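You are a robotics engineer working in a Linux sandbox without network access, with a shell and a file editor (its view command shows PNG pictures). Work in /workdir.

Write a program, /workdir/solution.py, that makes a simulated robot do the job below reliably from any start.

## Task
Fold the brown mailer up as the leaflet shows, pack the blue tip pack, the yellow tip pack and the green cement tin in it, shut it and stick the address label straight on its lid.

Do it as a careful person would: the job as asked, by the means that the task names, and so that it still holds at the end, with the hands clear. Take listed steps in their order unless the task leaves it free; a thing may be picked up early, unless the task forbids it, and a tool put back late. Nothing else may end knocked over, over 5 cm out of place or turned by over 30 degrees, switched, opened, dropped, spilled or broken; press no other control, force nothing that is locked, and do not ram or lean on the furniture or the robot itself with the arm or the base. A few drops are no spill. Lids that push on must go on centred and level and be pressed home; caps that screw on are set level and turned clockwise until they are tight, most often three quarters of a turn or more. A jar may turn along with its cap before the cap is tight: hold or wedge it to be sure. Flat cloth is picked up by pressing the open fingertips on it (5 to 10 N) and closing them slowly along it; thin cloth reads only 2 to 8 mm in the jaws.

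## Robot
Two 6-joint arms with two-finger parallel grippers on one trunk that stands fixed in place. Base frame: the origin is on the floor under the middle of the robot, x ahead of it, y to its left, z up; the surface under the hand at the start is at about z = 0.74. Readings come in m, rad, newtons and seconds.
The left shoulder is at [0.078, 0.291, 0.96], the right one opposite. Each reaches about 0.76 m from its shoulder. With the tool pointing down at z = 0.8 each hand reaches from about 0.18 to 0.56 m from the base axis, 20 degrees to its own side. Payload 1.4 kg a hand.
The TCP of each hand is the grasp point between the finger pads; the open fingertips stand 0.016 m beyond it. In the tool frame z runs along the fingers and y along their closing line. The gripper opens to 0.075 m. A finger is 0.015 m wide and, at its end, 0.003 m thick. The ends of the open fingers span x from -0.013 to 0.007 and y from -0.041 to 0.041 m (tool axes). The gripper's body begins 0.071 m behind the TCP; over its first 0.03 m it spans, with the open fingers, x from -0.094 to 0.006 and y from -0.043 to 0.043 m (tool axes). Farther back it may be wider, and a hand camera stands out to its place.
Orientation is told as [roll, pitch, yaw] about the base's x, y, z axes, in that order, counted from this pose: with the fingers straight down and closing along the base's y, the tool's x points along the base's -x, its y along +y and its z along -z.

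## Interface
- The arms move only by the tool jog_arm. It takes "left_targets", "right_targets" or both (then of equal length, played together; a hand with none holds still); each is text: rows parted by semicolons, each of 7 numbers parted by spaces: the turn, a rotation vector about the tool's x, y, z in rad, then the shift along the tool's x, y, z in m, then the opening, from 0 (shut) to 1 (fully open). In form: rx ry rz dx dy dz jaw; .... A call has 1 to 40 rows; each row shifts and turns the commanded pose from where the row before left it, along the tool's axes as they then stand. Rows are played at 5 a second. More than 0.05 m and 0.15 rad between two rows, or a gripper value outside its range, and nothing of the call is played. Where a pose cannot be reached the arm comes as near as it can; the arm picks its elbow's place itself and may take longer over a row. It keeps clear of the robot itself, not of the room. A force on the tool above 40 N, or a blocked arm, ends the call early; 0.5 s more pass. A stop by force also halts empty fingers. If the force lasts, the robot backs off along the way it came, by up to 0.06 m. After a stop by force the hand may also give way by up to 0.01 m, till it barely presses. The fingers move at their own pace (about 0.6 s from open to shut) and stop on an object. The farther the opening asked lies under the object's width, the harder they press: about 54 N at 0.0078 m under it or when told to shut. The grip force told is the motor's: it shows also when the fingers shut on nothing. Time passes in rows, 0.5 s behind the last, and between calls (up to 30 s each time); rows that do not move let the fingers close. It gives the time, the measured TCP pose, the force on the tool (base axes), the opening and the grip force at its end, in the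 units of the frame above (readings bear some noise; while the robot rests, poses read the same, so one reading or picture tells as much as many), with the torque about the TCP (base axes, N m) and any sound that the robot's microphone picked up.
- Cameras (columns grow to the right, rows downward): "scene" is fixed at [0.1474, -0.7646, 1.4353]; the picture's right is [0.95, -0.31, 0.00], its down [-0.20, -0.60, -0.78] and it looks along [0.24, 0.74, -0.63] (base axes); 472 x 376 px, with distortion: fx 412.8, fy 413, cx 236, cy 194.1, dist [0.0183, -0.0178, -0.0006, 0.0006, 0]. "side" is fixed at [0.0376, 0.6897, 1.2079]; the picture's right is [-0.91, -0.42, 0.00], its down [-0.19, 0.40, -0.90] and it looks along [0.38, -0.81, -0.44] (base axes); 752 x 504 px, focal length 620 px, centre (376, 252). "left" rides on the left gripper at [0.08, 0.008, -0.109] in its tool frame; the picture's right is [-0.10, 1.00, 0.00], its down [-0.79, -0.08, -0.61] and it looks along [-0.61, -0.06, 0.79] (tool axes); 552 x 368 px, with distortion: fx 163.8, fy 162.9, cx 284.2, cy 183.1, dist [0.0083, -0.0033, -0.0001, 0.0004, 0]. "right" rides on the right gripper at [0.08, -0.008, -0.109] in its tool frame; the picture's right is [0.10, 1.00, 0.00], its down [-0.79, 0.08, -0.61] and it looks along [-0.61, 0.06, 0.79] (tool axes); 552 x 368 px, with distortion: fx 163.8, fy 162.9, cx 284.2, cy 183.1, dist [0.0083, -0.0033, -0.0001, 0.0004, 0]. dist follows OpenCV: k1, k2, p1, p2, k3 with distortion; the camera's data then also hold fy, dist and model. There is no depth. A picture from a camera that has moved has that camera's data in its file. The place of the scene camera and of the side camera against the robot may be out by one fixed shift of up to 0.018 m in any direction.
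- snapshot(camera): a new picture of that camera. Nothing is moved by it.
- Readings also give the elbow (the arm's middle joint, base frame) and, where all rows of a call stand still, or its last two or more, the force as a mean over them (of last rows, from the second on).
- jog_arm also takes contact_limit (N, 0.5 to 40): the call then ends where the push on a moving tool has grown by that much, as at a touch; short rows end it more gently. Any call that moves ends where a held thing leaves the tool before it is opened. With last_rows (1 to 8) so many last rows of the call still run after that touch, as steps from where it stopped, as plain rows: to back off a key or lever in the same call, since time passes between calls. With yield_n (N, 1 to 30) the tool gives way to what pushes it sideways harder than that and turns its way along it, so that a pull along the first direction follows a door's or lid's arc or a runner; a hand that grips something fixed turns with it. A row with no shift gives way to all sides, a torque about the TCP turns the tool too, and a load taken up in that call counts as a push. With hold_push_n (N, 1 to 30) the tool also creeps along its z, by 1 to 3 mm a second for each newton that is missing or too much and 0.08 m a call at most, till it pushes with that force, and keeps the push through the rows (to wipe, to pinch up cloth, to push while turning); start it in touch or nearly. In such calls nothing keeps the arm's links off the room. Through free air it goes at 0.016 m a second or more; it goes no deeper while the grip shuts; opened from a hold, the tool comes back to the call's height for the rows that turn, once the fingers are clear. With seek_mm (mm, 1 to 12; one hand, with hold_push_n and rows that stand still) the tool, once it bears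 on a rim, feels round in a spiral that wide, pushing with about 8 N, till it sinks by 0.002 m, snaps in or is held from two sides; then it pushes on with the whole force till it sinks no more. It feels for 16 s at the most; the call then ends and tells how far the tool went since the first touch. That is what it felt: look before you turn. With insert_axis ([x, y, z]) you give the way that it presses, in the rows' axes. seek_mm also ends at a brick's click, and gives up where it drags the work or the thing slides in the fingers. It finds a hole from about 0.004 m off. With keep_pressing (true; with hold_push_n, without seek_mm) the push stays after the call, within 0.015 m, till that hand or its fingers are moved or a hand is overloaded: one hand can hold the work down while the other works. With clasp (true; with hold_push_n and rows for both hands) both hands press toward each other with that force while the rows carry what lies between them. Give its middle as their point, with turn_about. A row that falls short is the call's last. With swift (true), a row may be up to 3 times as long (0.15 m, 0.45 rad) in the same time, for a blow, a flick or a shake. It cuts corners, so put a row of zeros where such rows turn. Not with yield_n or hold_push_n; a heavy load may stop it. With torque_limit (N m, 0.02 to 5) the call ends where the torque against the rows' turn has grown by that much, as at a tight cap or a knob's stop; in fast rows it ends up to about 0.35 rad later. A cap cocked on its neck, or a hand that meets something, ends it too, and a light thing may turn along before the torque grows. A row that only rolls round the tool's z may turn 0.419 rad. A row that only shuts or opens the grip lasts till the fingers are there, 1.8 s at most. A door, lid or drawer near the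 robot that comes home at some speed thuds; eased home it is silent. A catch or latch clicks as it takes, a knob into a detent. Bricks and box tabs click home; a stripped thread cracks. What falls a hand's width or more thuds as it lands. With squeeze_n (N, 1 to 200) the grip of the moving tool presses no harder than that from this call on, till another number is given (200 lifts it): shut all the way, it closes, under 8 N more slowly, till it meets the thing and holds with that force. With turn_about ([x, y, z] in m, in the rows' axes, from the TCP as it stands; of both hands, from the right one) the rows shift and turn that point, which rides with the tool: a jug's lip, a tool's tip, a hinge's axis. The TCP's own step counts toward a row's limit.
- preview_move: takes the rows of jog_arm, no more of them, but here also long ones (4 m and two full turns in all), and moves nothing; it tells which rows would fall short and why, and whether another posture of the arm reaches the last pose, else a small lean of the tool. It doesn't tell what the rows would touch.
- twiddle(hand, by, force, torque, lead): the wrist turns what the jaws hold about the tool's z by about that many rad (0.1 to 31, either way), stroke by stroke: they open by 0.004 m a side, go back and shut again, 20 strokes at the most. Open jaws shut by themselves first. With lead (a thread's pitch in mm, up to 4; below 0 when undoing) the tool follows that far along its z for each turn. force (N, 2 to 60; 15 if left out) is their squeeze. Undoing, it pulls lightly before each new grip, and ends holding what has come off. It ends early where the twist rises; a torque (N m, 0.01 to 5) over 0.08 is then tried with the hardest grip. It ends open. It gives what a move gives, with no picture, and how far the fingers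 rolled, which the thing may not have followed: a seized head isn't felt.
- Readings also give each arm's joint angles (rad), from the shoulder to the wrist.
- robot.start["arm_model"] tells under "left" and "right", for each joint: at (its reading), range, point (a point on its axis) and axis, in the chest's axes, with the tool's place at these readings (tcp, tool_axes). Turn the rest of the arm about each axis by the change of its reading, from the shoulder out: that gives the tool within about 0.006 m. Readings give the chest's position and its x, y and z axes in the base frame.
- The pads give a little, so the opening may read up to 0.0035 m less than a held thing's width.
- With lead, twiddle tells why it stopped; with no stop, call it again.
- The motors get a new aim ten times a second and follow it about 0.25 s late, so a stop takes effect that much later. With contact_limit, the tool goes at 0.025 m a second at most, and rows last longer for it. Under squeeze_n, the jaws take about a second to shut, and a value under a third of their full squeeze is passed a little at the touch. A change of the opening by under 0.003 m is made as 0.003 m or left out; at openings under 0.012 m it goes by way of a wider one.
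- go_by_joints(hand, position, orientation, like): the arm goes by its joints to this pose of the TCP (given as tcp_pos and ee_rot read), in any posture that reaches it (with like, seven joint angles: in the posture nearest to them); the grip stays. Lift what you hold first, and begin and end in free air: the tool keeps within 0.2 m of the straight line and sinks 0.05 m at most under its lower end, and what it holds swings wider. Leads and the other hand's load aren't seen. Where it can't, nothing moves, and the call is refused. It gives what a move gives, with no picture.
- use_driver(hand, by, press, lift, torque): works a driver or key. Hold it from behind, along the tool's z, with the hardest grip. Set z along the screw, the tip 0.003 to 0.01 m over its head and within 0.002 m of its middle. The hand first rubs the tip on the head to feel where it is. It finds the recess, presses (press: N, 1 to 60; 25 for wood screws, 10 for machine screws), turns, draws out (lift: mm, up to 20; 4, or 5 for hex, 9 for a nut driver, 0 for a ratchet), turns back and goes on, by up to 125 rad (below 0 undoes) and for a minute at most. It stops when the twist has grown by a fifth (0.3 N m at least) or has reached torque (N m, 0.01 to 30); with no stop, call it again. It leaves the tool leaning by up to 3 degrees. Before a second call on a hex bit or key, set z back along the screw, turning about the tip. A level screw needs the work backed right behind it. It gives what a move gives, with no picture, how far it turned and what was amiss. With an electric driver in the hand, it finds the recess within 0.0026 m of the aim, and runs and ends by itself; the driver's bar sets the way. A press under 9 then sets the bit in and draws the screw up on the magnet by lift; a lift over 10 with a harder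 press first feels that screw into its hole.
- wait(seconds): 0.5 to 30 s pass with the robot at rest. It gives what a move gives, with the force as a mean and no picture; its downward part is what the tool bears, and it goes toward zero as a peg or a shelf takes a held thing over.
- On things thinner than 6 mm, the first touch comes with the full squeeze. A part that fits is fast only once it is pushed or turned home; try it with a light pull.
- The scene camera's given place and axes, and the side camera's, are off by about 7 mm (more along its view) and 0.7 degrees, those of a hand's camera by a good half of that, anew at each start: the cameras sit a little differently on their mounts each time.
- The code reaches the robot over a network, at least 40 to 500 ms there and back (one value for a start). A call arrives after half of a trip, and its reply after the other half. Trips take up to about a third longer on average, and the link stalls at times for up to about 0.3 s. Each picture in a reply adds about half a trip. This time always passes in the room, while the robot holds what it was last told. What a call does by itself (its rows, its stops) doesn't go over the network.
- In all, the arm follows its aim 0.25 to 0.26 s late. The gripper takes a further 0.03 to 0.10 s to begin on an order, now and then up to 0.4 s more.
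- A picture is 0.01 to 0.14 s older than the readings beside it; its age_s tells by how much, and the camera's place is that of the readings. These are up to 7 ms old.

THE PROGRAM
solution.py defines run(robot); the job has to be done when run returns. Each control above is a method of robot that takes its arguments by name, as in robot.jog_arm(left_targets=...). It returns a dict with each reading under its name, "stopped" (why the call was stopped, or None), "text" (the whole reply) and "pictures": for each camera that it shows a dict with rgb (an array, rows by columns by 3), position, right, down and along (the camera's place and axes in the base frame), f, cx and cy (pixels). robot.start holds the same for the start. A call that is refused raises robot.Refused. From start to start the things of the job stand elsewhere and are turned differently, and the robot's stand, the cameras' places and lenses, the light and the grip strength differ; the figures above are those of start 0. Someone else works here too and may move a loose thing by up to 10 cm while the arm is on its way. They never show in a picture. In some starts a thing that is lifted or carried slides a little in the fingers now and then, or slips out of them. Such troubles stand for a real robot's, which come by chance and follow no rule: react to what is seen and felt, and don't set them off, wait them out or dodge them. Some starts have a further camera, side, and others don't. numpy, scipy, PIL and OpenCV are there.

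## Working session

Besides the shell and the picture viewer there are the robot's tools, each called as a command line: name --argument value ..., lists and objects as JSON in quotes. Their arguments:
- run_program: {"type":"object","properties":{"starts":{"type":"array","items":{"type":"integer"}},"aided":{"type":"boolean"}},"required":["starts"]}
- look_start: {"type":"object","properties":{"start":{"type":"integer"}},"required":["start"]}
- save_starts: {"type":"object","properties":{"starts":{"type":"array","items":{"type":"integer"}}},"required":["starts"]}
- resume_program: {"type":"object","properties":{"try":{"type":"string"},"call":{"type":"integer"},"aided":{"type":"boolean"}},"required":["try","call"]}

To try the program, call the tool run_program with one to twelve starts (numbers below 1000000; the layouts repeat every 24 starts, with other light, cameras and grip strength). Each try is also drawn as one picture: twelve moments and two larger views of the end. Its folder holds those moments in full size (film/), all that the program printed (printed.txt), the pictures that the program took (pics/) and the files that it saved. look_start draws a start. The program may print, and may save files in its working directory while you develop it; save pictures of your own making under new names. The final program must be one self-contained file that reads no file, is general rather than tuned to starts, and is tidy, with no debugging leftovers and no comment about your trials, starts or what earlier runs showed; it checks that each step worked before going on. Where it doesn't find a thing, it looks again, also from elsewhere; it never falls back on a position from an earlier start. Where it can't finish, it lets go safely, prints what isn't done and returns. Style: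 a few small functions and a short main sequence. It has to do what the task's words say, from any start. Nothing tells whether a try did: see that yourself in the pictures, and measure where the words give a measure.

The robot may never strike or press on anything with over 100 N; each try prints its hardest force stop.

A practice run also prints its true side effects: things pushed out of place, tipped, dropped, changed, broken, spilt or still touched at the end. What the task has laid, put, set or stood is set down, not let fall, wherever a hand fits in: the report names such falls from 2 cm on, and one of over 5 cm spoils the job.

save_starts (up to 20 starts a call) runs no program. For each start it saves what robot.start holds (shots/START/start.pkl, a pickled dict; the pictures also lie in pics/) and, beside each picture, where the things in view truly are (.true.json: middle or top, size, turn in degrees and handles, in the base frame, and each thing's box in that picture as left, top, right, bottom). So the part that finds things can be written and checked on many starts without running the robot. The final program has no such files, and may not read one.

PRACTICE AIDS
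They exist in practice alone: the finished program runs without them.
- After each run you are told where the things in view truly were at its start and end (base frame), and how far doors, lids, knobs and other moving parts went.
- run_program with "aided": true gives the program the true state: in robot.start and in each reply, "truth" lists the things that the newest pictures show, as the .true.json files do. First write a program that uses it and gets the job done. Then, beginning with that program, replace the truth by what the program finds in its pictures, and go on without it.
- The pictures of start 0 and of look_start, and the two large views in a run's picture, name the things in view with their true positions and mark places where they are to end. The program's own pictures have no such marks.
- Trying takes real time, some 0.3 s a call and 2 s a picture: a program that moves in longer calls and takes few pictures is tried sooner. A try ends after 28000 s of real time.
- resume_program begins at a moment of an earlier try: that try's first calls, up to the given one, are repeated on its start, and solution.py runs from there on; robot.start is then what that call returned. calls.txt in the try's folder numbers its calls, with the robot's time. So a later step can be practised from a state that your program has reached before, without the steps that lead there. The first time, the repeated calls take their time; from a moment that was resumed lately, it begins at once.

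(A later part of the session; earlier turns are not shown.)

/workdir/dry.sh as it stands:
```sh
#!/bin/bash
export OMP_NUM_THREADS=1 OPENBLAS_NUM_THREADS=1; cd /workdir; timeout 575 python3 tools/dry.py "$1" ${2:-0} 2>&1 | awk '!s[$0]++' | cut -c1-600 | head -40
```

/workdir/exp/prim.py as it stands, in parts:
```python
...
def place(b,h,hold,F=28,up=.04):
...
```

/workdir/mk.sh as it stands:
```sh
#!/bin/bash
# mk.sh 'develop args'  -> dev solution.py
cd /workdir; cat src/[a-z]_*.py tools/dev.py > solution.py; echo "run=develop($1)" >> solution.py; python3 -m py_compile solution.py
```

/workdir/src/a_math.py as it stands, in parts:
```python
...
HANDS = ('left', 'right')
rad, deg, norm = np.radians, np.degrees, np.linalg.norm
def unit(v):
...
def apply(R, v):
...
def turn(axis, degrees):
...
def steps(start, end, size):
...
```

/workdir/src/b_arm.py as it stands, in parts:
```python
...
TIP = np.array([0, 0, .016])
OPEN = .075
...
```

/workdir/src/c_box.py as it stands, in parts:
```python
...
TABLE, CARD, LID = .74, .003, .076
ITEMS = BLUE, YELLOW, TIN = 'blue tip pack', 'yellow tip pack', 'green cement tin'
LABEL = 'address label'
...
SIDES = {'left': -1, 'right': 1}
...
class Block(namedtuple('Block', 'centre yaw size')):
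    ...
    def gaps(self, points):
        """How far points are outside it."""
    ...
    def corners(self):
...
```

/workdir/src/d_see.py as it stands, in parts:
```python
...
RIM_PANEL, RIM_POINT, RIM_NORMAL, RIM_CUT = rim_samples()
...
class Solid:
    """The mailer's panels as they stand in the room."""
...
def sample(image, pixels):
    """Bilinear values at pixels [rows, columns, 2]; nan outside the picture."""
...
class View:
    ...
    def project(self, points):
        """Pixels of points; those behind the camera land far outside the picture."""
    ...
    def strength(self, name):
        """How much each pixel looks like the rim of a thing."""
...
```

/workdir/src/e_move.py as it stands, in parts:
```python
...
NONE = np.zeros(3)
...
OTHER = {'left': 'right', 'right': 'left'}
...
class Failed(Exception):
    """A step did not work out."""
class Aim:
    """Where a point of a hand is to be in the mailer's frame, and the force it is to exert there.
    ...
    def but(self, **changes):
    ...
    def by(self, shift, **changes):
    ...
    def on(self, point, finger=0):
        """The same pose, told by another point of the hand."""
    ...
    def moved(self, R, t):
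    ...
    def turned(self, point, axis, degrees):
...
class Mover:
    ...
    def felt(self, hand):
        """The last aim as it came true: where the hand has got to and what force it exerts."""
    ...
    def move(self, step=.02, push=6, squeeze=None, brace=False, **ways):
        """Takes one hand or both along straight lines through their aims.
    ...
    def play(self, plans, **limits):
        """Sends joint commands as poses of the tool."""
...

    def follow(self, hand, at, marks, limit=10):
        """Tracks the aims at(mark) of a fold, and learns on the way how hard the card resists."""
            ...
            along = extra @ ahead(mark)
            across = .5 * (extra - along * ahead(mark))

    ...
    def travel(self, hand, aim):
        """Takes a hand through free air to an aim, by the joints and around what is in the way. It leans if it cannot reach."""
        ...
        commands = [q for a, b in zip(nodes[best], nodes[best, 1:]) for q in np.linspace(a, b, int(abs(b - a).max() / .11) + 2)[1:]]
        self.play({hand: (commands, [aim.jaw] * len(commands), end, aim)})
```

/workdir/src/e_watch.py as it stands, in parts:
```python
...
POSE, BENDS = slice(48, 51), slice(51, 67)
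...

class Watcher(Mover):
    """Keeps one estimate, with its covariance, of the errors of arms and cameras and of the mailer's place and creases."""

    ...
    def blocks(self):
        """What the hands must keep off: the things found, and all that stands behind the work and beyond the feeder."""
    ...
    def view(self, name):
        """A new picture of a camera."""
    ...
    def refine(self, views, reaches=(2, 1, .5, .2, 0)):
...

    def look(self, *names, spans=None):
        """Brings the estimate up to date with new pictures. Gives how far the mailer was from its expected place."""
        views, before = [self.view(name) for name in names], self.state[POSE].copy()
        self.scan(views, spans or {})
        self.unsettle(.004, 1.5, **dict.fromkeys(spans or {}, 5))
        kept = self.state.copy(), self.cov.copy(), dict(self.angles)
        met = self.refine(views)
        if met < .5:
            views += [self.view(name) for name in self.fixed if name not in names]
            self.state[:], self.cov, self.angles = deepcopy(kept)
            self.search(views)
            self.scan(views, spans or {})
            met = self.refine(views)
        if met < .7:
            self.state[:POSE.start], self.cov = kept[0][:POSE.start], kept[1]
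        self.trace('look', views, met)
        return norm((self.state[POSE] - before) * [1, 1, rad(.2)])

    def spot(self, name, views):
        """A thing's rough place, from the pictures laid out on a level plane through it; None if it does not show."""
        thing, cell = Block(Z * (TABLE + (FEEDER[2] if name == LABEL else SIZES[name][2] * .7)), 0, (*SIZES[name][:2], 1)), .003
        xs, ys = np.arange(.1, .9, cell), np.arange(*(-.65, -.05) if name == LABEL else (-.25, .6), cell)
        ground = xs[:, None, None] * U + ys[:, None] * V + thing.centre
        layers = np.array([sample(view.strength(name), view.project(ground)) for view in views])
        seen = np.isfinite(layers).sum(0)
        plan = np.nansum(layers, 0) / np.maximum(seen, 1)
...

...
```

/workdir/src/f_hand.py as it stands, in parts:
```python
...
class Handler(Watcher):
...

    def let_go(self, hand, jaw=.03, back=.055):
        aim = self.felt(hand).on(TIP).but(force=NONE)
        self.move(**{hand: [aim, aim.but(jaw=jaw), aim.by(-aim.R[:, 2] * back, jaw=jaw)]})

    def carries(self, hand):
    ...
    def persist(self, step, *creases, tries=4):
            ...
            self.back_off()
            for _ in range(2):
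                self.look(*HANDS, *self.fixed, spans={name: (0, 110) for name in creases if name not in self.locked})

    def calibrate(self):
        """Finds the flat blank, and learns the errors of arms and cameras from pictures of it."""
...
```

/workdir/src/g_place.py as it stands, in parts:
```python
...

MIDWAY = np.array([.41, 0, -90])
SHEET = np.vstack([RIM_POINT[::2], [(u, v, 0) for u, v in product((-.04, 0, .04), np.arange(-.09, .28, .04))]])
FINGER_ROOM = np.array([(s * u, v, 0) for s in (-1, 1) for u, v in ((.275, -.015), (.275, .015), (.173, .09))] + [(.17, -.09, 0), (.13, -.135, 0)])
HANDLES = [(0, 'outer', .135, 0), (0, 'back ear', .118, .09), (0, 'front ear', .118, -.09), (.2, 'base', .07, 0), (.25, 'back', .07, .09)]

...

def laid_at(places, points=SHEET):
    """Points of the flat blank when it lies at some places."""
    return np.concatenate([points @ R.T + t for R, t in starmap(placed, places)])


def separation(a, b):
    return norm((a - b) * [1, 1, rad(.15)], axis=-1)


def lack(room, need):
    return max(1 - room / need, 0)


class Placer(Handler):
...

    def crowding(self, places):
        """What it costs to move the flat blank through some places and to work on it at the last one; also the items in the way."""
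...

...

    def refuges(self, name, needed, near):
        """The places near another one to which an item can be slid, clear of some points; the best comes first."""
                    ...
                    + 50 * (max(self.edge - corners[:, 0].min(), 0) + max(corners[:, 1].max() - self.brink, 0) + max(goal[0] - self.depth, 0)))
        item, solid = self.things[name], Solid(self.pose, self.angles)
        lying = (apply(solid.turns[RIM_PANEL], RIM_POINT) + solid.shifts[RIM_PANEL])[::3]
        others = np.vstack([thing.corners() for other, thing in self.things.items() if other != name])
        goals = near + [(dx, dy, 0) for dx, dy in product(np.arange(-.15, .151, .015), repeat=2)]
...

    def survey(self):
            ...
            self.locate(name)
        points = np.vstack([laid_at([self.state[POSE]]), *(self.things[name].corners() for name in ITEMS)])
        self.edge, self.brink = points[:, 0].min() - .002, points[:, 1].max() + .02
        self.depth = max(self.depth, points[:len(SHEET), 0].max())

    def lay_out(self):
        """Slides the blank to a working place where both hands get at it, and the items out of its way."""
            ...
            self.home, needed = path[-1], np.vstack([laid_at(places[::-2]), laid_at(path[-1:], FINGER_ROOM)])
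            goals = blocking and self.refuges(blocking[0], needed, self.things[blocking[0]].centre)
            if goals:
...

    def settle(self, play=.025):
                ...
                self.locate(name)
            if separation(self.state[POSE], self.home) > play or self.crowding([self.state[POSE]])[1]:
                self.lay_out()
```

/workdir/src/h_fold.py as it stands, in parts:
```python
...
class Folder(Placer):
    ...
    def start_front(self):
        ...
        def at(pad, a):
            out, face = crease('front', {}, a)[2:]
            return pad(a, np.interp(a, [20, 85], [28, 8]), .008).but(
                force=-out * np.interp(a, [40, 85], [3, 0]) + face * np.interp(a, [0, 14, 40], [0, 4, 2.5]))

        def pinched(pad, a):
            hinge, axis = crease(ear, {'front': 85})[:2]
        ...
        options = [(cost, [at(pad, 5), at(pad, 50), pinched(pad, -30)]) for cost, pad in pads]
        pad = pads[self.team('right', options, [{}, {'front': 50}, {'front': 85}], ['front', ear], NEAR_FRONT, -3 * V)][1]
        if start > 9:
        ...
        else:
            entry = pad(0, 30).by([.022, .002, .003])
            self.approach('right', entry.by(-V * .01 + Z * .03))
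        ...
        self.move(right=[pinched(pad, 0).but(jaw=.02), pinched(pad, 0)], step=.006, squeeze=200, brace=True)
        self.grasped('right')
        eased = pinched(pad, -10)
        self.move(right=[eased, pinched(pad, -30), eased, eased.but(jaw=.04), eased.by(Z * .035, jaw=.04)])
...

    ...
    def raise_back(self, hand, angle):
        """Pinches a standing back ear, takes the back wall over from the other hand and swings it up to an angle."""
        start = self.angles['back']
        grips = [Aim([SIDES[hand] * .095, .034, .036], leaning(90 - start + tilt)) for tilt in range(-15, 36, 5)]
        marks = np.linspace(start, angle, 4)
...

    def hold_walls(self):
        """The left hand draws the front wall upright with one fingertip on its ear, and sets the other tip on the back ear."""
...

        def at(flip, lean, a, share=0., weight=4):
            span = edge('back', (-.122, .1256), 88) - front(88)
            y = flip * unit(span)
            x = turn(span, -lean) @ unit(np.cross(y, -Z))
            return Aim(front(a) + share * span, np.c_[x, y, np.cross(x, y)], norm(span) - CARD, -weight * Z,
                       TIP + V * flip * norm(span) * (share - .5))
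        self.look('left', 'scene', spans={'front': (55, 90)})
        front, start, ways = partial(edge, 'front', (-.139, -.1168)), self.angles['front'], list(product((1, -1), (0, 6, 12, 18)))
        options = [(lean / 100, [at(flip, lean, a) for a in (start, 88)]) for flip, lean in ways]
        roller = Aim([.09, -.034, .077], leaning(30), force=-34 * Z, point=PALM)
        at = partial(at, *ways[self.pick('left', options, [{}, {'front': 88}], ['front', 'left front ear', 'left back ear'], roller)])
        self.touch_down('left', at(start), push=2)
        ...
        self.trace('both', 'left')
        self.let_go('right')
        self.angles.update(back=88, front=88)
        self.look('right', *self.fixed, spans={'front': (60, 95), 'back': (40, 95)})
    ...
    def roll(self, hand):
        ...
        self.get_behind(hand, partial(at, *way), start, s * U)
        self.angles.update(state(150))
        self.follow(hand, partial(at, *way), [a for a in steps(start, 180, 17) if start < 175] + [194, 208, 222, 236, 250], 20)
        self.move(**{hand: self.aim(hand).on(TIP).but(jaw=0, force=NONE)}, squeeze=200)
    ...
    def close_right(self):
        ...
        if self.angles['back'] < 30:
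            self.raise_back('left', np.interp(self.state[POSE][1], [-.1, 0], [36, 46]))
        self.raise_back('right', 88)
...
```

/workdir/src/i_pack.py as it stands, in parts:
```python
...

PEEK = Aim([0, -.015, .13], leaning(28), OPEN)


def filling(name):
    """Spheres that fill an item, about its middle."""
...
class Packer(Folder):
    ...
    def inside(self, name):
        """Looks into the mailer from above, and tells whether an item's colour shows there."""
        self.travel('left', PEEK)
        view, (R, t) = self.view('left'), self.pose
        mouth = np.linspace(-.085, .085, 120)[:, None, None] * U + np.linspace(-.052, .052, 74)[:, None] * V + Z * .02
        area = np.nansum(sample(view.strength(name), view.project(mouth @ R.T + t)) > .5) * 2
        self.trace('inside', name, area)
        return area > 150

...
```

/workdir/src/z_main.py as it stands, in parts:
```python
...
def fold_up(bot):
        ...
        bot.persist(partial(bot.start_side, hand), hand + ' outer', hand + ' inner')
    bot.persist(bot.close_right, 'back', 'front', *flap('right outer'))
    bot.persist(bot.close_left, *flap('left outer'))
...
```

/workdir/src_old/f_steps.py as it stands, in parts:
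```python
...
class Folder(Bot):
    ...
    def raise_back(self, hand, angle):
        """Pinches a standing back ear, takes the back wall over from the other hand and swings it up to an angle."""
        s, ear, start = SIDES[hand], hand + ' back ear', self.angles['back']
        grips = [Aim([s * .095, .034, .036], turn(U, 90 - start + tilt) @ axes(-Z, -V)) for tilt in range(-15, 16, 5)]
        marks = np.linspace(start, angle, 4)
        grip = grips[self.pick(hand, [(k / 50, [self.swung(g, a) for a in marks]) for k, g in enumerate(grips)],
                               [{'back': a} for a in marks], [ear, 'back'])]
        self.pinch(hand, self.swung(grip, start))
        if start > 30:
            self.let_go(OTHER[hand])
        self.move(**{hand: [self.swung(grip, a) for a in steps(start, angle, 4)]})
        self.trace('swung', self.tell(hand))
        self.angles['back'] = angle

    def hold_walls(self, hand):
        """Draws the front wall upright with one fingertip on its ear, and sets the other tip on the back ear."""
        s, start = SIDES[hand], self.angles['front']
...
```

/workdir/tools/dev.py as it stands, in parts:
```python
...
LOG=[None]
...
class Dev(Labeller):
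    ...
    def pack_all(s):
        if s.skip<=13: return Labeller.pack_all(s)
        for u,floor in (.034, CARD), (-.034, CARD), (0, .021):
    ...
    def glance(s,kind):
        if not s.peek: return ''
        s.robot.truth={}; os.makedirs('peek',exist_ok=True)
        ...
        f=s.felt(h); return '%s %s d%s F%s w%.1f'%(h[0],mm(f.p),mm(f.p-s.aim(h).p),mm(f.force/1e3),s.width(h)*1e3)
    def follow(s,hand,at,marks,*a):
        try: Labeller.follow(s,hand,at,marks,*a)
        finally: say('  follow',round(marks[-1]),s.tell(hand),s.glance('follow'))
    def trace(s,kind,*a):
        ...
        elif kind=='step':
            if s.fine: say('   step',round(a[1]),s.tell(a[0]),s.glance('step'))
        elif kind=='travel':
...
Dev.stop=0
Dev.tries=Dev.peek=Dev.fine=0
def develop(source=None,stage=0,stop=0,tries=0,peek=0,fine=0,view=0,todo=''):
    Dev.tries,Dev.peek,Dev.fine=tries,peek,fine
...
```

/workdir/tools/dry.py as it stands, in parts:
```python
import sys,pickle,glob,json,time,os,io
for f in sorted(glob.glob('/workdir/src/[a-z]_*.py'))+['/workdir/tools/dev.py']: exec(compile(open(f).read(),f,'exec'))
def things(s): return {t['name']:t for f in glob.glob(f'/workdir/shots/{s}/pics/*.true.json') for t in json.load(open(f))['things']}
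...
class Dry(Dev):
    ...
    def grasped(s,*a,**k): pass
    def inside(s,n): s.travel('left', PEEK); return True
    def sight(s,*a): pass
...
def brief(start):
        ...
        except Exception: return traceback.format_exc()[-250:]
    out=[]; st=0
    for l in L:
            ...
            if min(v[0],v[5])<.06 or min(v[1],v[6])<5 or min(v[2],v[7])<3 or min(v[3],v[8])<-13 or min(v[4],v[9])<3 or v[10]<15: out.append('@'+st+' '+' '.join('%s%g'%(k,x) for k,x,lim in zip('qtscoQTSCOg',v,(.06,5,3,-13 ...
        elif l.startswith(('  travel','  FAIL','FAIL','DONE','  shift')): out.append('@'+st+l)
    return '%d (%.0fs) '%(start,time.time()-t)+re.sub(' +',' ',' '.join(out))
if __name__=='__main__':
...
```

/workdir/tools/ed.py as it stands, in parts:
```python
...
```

View /workdir/v/m.png

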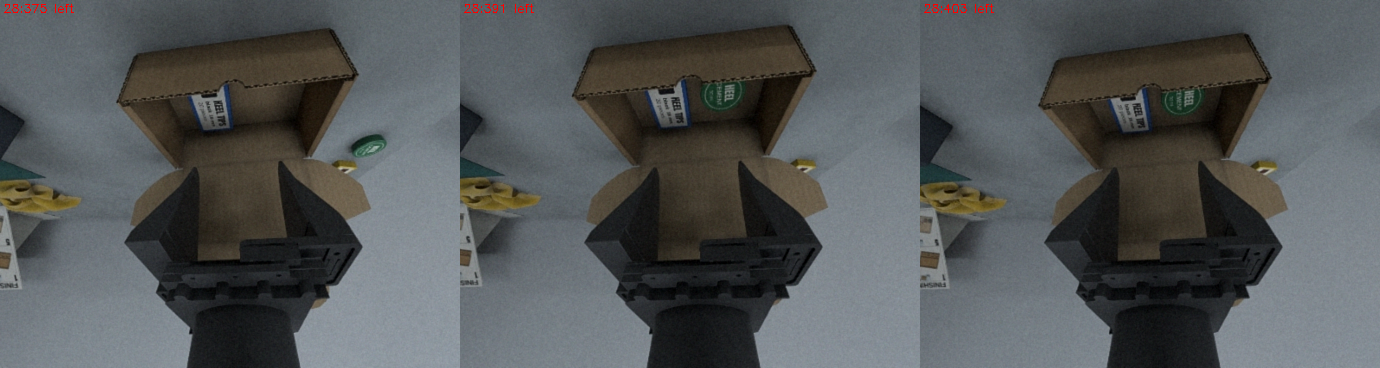

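```bash
cd /workdir && cp -r src /tmp/src099 && cat > /tmp/e.py <<'E'
from ed import *
# ---- look
between('src/e_watch.py',"    def look(self, *names, spans=None):","    def spot(",'''    def look(self, *names, spans=None):
        """Brings the estimate up to date with new pictures; if they do not fit, with all fixed cameras and then by a search.
        Gives how far the mailer was from its expected place."""
        prior, found = deepcopy((self.state, self.cov, self.angles)), []
        for effort in range(3):
            self.state[:], self.cov, self.angles = deepcopy(prior)
            if effort < 2:
                views = [self.view(name) for name in dict.fromkeys([*names, *self.fixed * effort])]
            else:
                self.search(views)
            self.scan(views, spans or {})
            self.unsettle(.004, 1.5, **dict.fromkeys(spans or {}, 5))
            found.append((self.refine(views), deepcopy((self.state, self.cov, self.angles))))
            if found[-1][0] > .65:
                break
        met, estimate = max(found, key=lambda fit: fit[0])
        self.state[:], self.cov, self.angles = estimate if met > .4 else prior
        if met < .7:
            self.state[:POSE.start], self.cov = prior[0][:POSE.start], prior[1]
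        self.trace('look', views, met)
        if met <= .4:
            raise Failed('the mailer is not to be made out')
        return separation(self.state[POSE], prior[0][POSE])

''')
sub('src/e_watch.py',"class Watcher(Mover):",'''def separation(a, b):
    return norm((a - b) * [1, 1, rad(.17)], axis=-1)


class Watcher(Mover):''')
between('src/g_place.py',"def separation(a, b):","def lack(","")
sub('src/f_hand.py',"""            for _ in range(2):
                self.look(*HANDS, *self.fixed, spans={name: (0, 110) for name in creases if name not in self.locked})
""","""            for _ in range(2):
                with suppress(Failed):
                    self.look(*HANDS, *self.fixed, spans={name: (0, 110) for name in creases if name not in self.locked})
""")
# ---- travel keeps the jaws till it is under way
sub('src/e_move.py',"        self.play({hand: (commands, [aim.jaw] * len(commands), end, aim)})",
"""        jaws = np.where(np.arange(len(commands)) < len(commands) // 3, self.goal[hand].jaw, aim.jaw)
        self.play({hand: (commands, jaws, end, aim)})""")
sub('src/f_hand.py',"""    def let_go(self, hand, jaw=.03, back=.055):
        aim = self.felt(hand).on(TIP).but(force=NONE)
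        self.move(**{hand: [aim, aim.but(jaw=jaw), aim.by(-aim.R[:, 2] * back, jaw=jaw)]})
""","""    def let_go(self, hand, jaw=.03, back=.055, up=0.):
        aim = self.felt(hand).on(TIP).but(force=NONE)
        self.move(**{hand: [aim, aim.but(jaw=jaw), aim.by(Z * up - aim.R[:, 2] * back, jaw=jaw)]})

    def steady(self, hand):
        \"\"\"Sees that a hand that holds the mailer has not slipped off it.\"\"\"
        self.trace('steady', hand)
        if self.felt(hand).p[2] < self.aim(hand).p[2] - .01:
            raise Failed(f'the {hand} hand has slipped off')
""")
# ---- follow
sub('src/e_move.py',"    def follow(self, hand, at, marks, limit=10):","    def follow(self, hand, at, marks, limit=10, steer=.5):")
sub('src/e_move.py',"across = .5 * (extra","across = steer * (extra")
sub('tools/dev.py',"""    def follow(s,hand,at,marks,*a):
        try: Labeller.follow(s,hand,at,marks,*a)""","""    def follow(s,hand,at,marks,*a,**k):
        try: Labeller.follow(s,hand,at,marks,*a,**k)""")
sub('tools/dev.py',"if s.fine: say('   step',round(a[1]),s.tell(a[0]),","if s.stage in s.fine: say('   step',round(a[1]),s.tell(a[0]),s.tell(OTHER[a[0]]),")
sub('tools/dev.py',"Dev.tries=Dev.peek=Dev.fine=0","Dev.tries=Dev.peek=0; Dev.fine=()")
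sub('tools/dev.py',"fine=0,view=0","fine=(),view=0")
sub('tools/dev.py',"        if not s.peek: return ''","        if not s.peek or s.fine and s.stage not in s.fine: return ''")
# ---- start_front
between('src/h_fold.py',"            return pad(a, np.interp(a, [20, 85], [28, 8]), .008)","        def pinched(pad, a):",'''            return pad(a, np.interp(a, [35, 85], [30, 8]), .008).but(
                force=-out * np.interp(a, [35, 67], [5.5, 0]) + face * np.interp(a, [0, 14, 40], [0, 4, 2.5]))

''')
sub('src/h_fold.py',"['front', ear], NEAR_FRONT, -3 * V)][1]","['front', ear], NEAR_FRONT, -4 * V)][1]")
between('src/h_fold.py',"            entry = pad(0, 30).by([.022, .002, .003])","        self.grasped('right')\n        eased",'''            entry = pad(0, 30).by([.022, -.002, 0])
            self.approach('right', entry.by(-V * .006 + Z * .033))
            self.move(right=[entry.by(Z * .004), entry.but(force=-2 * Z)], step=.01, push=1)
            self.trace('floor', 'right')
            entry = entry.by(V * .009 + Z * (self.felt('right').p[2] - entry.p[2] + .0005))
            self.move(right=[entry.but(force=2.5 * V), entry.by(-.021 * U, force=[-3, 3.5, 1])], step=.005, push=1, brace=True)
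            self.trace('wedged', 'right')
        self.follow('right', partial(at, pad), [max(start, 5)] + [a for a in (12, 22, 35, 50, 67, 85) if a > start + 3], steer=0)
        self.move(right=[pinched(pad, 0).but(jaw=.02, force=2.5 * V), pinched(pad, 0).but(force=2 * V)], step=.006, squeeze=200, brace=True)
''')
# ---- raise_back
between('src/h_fold.py',"        start = self.angles['back']\n        grips","    def hold_walls(self):",'''        s, ear, start = SIDES[hand], hand + ' back ear', self.angles['back']
        ways, marks = list(product(range(-15, 31, 5), (0, 8, 16, 22))), np.linspace(start, angle, 8)
        grips = [Aim([s * .095, .034, .036], leaning(90 - start + tilt)).turned([s * .095, .0563, 0], s * Z, splay) for tilt, splay in ways]
        options = [((tilt + 2 * splay) / 200, [swung(grip, a) for a in marks]) for grip, (tilt, splay) in zip(grips, ways)]
        choice = self.pick(hand, options, [{'back': a} for a in marks], [ear, 'back'])
        grip, splay = grips[choice], ways[choice][1]
        self.pinch(hand, swung(grip, start))
        if self.goal[OTHER[hand]].force.any():
            self.let_go(OTHER[hand], back=.04, up=.03)
        self.move(**{hand: [swung(grip, a) for a in steps(start, angle, 4)]})
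        self.trace('swung', hand)
        self.angles.update({'back': angle, ear: 90 - min(splay, 9)})

''')
sub('src/h_fold.py',"        self.let_go('right')\n        self.angles.update(back=88","        self.let_go('right', back=.04, up=.045)\n        self.angles.update(back=88")
sub('src/h_fold.py',"        self.angles.update(state(150))\n","        self.steady(OTHER[hand])\n        self.angles.update(state(150))\n")
sub('src/h_fold.py',"self.raise_back('left', np.interp(self.state[POSE][1], [-.1, 0], [36, 46]))","self.raise_back('left', 45)")
sub('src/z_main.py',"    bot.persist(bot.close_right,","    bot.persist(partial(bot.lay_out, 8))\n    bot.persist(bot.close_right,")
# ---- footprint
between('src/g_place.py',"MIDWAY =","HANDLES =",'''MIDWAY = np.array([.405, 0, -90])
FLOOR = np.array([(u, v, 0) for u, v in product((-.04, 0, .04), np.arange(-.05, .28, .04))])
FINGER_ROOM = [('front', (.17, -.09, 0)), ('front', (.13, -.135, 0))] + [
    (f'{side} {name}', (s * u, v, z)) for side, s in SIDES.items() for name, u, v, z in
    [('outer', .275, -.015, 0), ('outer', .275, .015, 0), ('back ear', .173, .09, 0), ('back ear', .215, .095, .06), ('wing', .23, 0, .07)]]
''')
sub('src/g_place.py','''def laid_at(places, points=SHEET):
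    """Points of the flat blank when it lies at some places."""''','''def laid_at(places, points):
    """Points of the mailer when it lies at some places."""''')
between('src/g_place.py',"    def crowding(self, places):","    def refuges(",'''    def shape(self):
        """Points all over the mailer as it is folded now, and points where the fingers will still need room."""
        solid = Solid((np.eye(3), NONE), self.angles)
        rim = apply(solid.turns[RIM_PANEL], RIM_POINT) + solid.shifts[RIM_PANEL]
        return np.vstack([rim[::2], FLOOR]), np.array([point for name, point in FINGER_ROOM if self.angles[name] < 30])

    def crowding(self, places, sheet, fingers):
        """What it costs to move the mailer through some places and to work on it at the last one; also the items in the way."""
        points = np.vstack([laid_at(places, sheet), laid_at(places[-1:], fingers)])
        room, feeder = {name: self.things[name].gaps(points).min() for name in ITEMS}, self.blocks()['feeder'].gaps(points)
        blocking = [name for name in ITEMS if room[name] < .003 and name not in self.stuck]
        cost = sum(.3 if name in blocking else .04 * lack(room[name], .015) + 40 * max(-room[name], 0) for name in ITEMS)
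        cost += lack(feeder.min(), .01) + .5 * lack(feeder[-len(fingers):].min(), .045)
        cost += 20 * (max(points[:, 0].max() - self.depth, 0) + max(self.edge - .03 - points[:, 0].min(), 0))
        return cost, blocking

    def plan(self, fuss, sheet, fingers):
        """Chooses the working place, and the places on the way there. Gives also the items that have to make way."""
        def awkward(home):
            room = laid_at([home], fingers)
            return (fuss * abs(home - MIDWAY) @ [1, 1, .005]
                    + 50 * (max(self.edge - room[:, 0].min(), 0) + max(room[:, 1].max() - self.brink, 0)))

        def swept(path):
            return np.vstack([np.linspace(a, b, 8) for a, b in zip([here, *path], path)])
        here, crowding = self.state[POSE].copy(), partial(self.crowding, sheet=sheet, fingers=fingers)
        homes = np.array(list(product(np.arange(.395, .466, .01), np.arange(-.12, .091, .01), range(-100, -79, 5))))
        homes = sorted(homes, key=lambda home: awkward(home) + crowding([home])[0])[:12]
        detours = list(product((-.03, 0, .03), (-.06, -.03, 0, .03), (-10, 0, 10)))
        paths = [path for home in homes for path in [[home]] + [[(here + home) / 2 + detour, home] for detour in detours]]
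        path = min(paths, key=lambda path: awkward(path[-1]) + crowding(swept(path))[0] + .04 * len(path)
                   + .5 * separation(np.array([here, *path[:-1]]), np.array(path)).sum())
        return path, swept(path), crowding(swept(path))[1]

''')
sub('src/g_place.py',"""        item, solid = self.things[name], Solid(self.pose, self.angles)
        lying = (apply(solid.turns[RIM_PANEL], RIM_POINT) + solid.shifts[RIM_PANEL])[::3]
""","""        item, lying = self.things[name], laid_at([self.state[POSE]], self.shape()[0])
""")
sub('src/g_place.py',"""        points = np.vstack([laid_at([self.state[POSE]]), *(self.things[name].corners() for name in ITEMS)])
""","""        sheet = laid_at([self.state[POSE]], self.shape()[0])
        points = np.vstack([sheet, *(self.things[name].corners() for name in ITEMS)])
""")
sub('src/g_place.py',"points[:len(SHEET), 0].max())","sheet[:, 0].max())")
between('src/g_place.py',"    def lay_out(self):","            goals = blocking and",'''    def lay_out(self, fuss=2.5):
        """Slides the mailer to a working place where both hands get at it, and the items out of its way.
        The more fuss, the more trouble is taken for the very best place."""
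        self.stuck, self.fuss, (sheet, fingers) = set(), fuss, self.shape()
        for _ in range(10):
            path, places, blocking = self.plan(fuss, sheet, fingers)
            self.trace('plan', np.round(path, 3), blocking)
            self.home, needed = path[-1], np.vstack([laid_at(places[::-2], sheet), laid_at(path[-1:], fingers)])
''')
sub('src/g_place.py',"""self.crowding([self.state[POSE]])[1]:
                self.lay_out()""","""self.crowding([self.state[POSE]], *self.shape())[1]:
                self.lay_out(self.fuss)""")
# ---- inside
sub('src/i_pack.py',"PEEK = Aim([0, -.015, .13], leaning(28), OPEN)\n\n\n","")
sub('src/i_pack.py',"""        self.travel('left', PEEK)
        view, (R, t) = self.view('left'), self.pose
""","""        view, (R, t) = self.watch('left', np.array([0, -.005, .02]), Z), self.pose
""")
sub('src/i_pack.py',"> .5) * 2\n        self.trace('inside', name, area)\n        return area > 150","> .4) * 2\n        self.trace('inside', name, area, [np.nansum(sample(view.strength(n), view.project(mouth @ R.T + t)) > .4) * 2 for n in ITEMS])\n        return area > 100")
sub('tools/dry.py',"s.travel('left', PEEK); return True","s.watch('left', np.array([0, -.005, .02]), Z); return True")
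sub('tools/dev.py',"if s.skip<=13: return","if s.skip<=14: return")
E
PYTHONPATH=tools python3 /tmp/e.py && cat > /tmp/t.py <<'E'
exec(open('/workdir/tools/dry.py').read().split("if __name__")[0])
for x,y in (.39,0),(.405,0),(.42,0),(.405,.03),(.405,-.03),(.405,-.06):
    LOG[0]=io.StringIO(); b=Dry(Fake(11)); b.T=things(11); b.state[POSE]=x,y,-90; b.home=b.state[POSE].copy(); b.attempt=0
    b.locate(LABEL); b.things[LABEL]=b.things[LABEL].moved(.4,-.55,-90); b.park(*HANDS)
    b.angles.update({'front':72,**{f'{s} {n}':a for s in HANDS for n,a in(('front ear',82),('back ear',90),('outer',39),('top',4),('inner',19))}})
    try: b.close_right(); b.close_left(); b.inside(TIN)
    except Failed as e: say('  pair F',e)
    print(x,y,*[l[6:] for l in LOG[0].getvalue().split('\n') if l.startswith('  pair')],sep='\n   ')
E
python3 /tmp/t.py
```

```text
0.39
   0
    6 0 0.23 [40 123 14 38] 0.46 [239 123 130 226] [346]
    16 0 0.63 [42 78 7 115] 0.93 [59 123 -6 192] [93]
    4 0 0.05 [89 146 5 228] 0.74 [35 64 -10 248] [23]
    0 0 0.62 [38 51 3 215] 0.07 [87 163 -4 229] [25]
    2 0 0.51 [41 43 3 254] 0.97 [36 61 -12 250] [41]
    122 0 0.59 [88 74 21 313] 0.95 [110 38 9 284] [33]
0.405
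   0
    10 0 0.35 [43 133 11 39] 0.46 [239 123 130 226] [350]
    16 0 0.58 [42 93 7 99] 0.90 [57 133 -5 187] [95]
    4 0 0.07 [89 161 5 213] 0.79 [34 79 -10 233] [24]
    0 0 0.69 [38 66 3 215] 0.09 [87 178 -4 213] [27]
    2 0 0.56 [41 58 3 239] 1.03 [36 76 -12 235] [44]
    124 0 0.48 [66 44 15 317] 0.99 [110 42 9 269] [19]
0.42
   0
    14 0 0.45 [46 144 5 39] 0.46 [239 123 130 226] [353]
    16 0 0.52 [42 108 7 84] 0.87 [51 144 -4 181] [97]
    4 0 0.08 [89 176 5 197] 0.85 [34 94 -11 218] [26]
    5 0 0.65 [41 80 3 213] 0.11 [87 193 -4 198] [25]
    2 0 0.63 [41 73 3 224] 1.03 [38 96 -12 218] [45]
    123 0 0.62 [74 71 24 290] 0.96 [108 55 9 259] [20]
0.405
   0.03
    10 0 0.40 [43 133 12 38] 0.46 [239 123 147 226] [374]
    16 0 0.51 [42 93 7 101] 0.85 [58 133 -5 187] [95]
    4 0 0.15 [89 161 5 210] 0.89 [34 79 -10 233] [20]
    0 0 0.68 [38 66 3 234] 0.17 [87 177 -4 211] [22]
    2 0 0.58 [41 58 3 239] 1.13 [36 76 -12 235] [44]
    124 0 0.40 [66 42 18 318] 1.08 [110 42 9 269] [16]
0.405
   -0.03
    10 0 0.20 [43 133 10 40] 0.46 [239 123 118 226] [318]
    16 0 0.63 [42 93 7 97] 0.96 [57 133 -5 187] [95]
    1 0 0.88 [89 156 2 224] 0.71 [35 79 -10 233] [40]
    5 0 0.61 [41 65 3 189] 0.88 [87 173 -3 224] [39]
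    2 0 0.56 [41 58 3 239] 0.89 [38 81 -11 233] [44]
    92 0 0.91 [92 53 9 251] 0.82 [108 40 9 274] [29]
0.405
   -0.06
    13 0 0.06 [48 126 1 58] 0.46 [239 123 112 226] [253]
    16 0 0.64 [42 93 7 96] 1.03 [54 126 -4 199] [82]
    1 0 0.84 [89 155 5 227] 0.64 [35 79 -10 233] [40]
    2 0 0.62 [41 58 3 164] 0.83 [87 172 -3 227] [41]
    2 0 0.58 [41 58 3 239] 0.79 [39 74 -11 240] [44]
    92 0 1.01 [92 56 10 249] 0.72 [108 33 9 281] [32]
```

```bash
cd /workdir && cat > /tmp/e.py <<'E'
from ed import *
sub('src/h_fold.py',"""        def at(flip, lean, a, share=0., weight=4):
            span = edge('back', (-.122, .1256), 88) - front(88)
            y = flip * unit(span)
            x = turn(span, -lean) @ unit(np.cross(y, -Z))
            return Aim(front(a) + share * span, np.c_[x, y, np.cross(x, y)], norm(span) - CARD, -weight * Z,
                       TIP + V * flip * norm(span) * (share - .5))
""","""        def at(lean, a, share=0., weight=4):
            span = edge('back', (-.122, .1256), 88) - front(88)
            x, y = turn(span, -lean) @ unit(np.cross(span, -Z)), unit(span)
            return Aim(front(a) + share * span, np.c_[x, y, np.cross(x, y)], norm(span) - CARD, -weight * Z,
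                       TIP + V * norm(span) * (share - .5))
""")
sub('src/h_fold.py',"""self.angles['front'], list(product((1, -1), (0, 6, 12, 18)))
        options = [(lean / 100, [at(flip, lean, a) for a in (start, 88)]) for flip, lean in ways]
""","""self.angles['front'], (0, 6, 12, 18)
        options = [(lean / 100, [at(lean, a) for a in (start, 88)]) for lean in leans]
""")
sub('src/h_fold.py',"front, start, ways = partial(edge","front, start, leans = partial(edge")
sub('src/h_fold.py',"at = partial(at, *ways[self.pick('left', options,","at = partial(at, leans[self.pick('left', options,")
sub('src/g_place.py',"MIDWAY = np.array([.405, 0, -90])","MIDWAY = np.array([.405, -.01, -90])")
sub('tools/dry.py',"        elif l.startswith(('  travel',","        elif l.startswith('  plan'): last[st]=l.split()[1:]\n        elif l.startswith(('  travel',")
sub('tools/dry.py',"out=[]; st=0","out=[]; st=0; last={}")
sub('tools/dry.py',"return '%d (%.0fs) '%(start,time.time()-t)+","return '%d (%.0fs) '%(start,time.time()-t)+' '.join(v[-1].replace('0.','.') for v in last.values())+' '+")
E
PYTHONPATH=tools python3 /tmp/e.py; nproc; ./dry.sh 'range(24)' 13
```

```text
2
0 (32s) .395,-.010,-90 .395,-.010,-90 @3 shift ytp [379 224] [274 239]
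1 (39s) .395,-.070,-90 .395,-.010,-90 @3 shift btp [465 61] [510 196] @11 shift gct [582 113] [657 128]
2 (31s) .395,-.020,-90 .395,-.010,-90 @3 shift btp [382 242] [277 242] @3 shift gct [645 51] [660 111] @3 travel l 0.1 q [1000 -1] [1000 -1] [1000 95]
3 (27s) .405,-.090,-90 .405,-.060,-90 @11 g7 @12 q0.05
4 (30s) .405,.010,-90 .405,-.010,-90 
5 (38s) .395,-.010,-90 .395,-.010,-90 @3 shift ytp [422 225] [272 240]
6 (30s) .435,-.010,-90 .405,-.010,-90 
7 (30s) .445,-.010,-90 .405,-.010,-90 @11 g8
8 (36s) .405,-.010,-90 .405,-.010,-90 @3 shift btp [388 217] [538 232]
9 (31s) .455,-.120,-90 .405,-.040,-90 @11 g-1
10 (32s) .395,-.030,-90 .395,-.010,-90 @8 o-3 g13 @11 g10
11 (30s) .425,-.020,-90 .405,-.010,-90 
12 (30s) .425,-.090,-90 .405,-.010,-90 @11 g5 @11 travel r 0.2 c [30 134] [-8 123] [-7 123]
13 (32s) .395,-.020,-90 .395,-.010,-90 
14 (35s) .395,.030,-90 .395,.030,-90 @12 travel l 0.1 q [-7 157] [-7 156] [28 204]
15 (36s) .395,.010,-80 .405,-.010,-90 @11 g10
16 (40s) .395,.090,-90 .395,.060,-90 @3 shift ytp [534 247] [549 292] @12 travel l 0.1 q [-7 127] [-7 127] [27 179]
17 (36s) .425,-.000,-90 .405,-.010,-90 
18 (39s) .425,.070,-85 .405,-.000,-90 @3 shift ytp [604 212] [694 242] @11 g4 @11 travel r 0.1 q [32 171] [-6 39] [-6 116]
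19 (31s) .395,-.040,-90 .395,-.030,-90 
20 (28s) .395,-.000,-90 .395,-.010,-90 
21 (33s) .395,-.030,-85 .395,-.010,-90 @11 g10
22 (33s) .395,-.030,-90 .395,-.030,-90 @3 shift ytp [461 235] [506 235]
23 (37s) .445,-.030,-90 .405,-.010,-90 @11 g10
```

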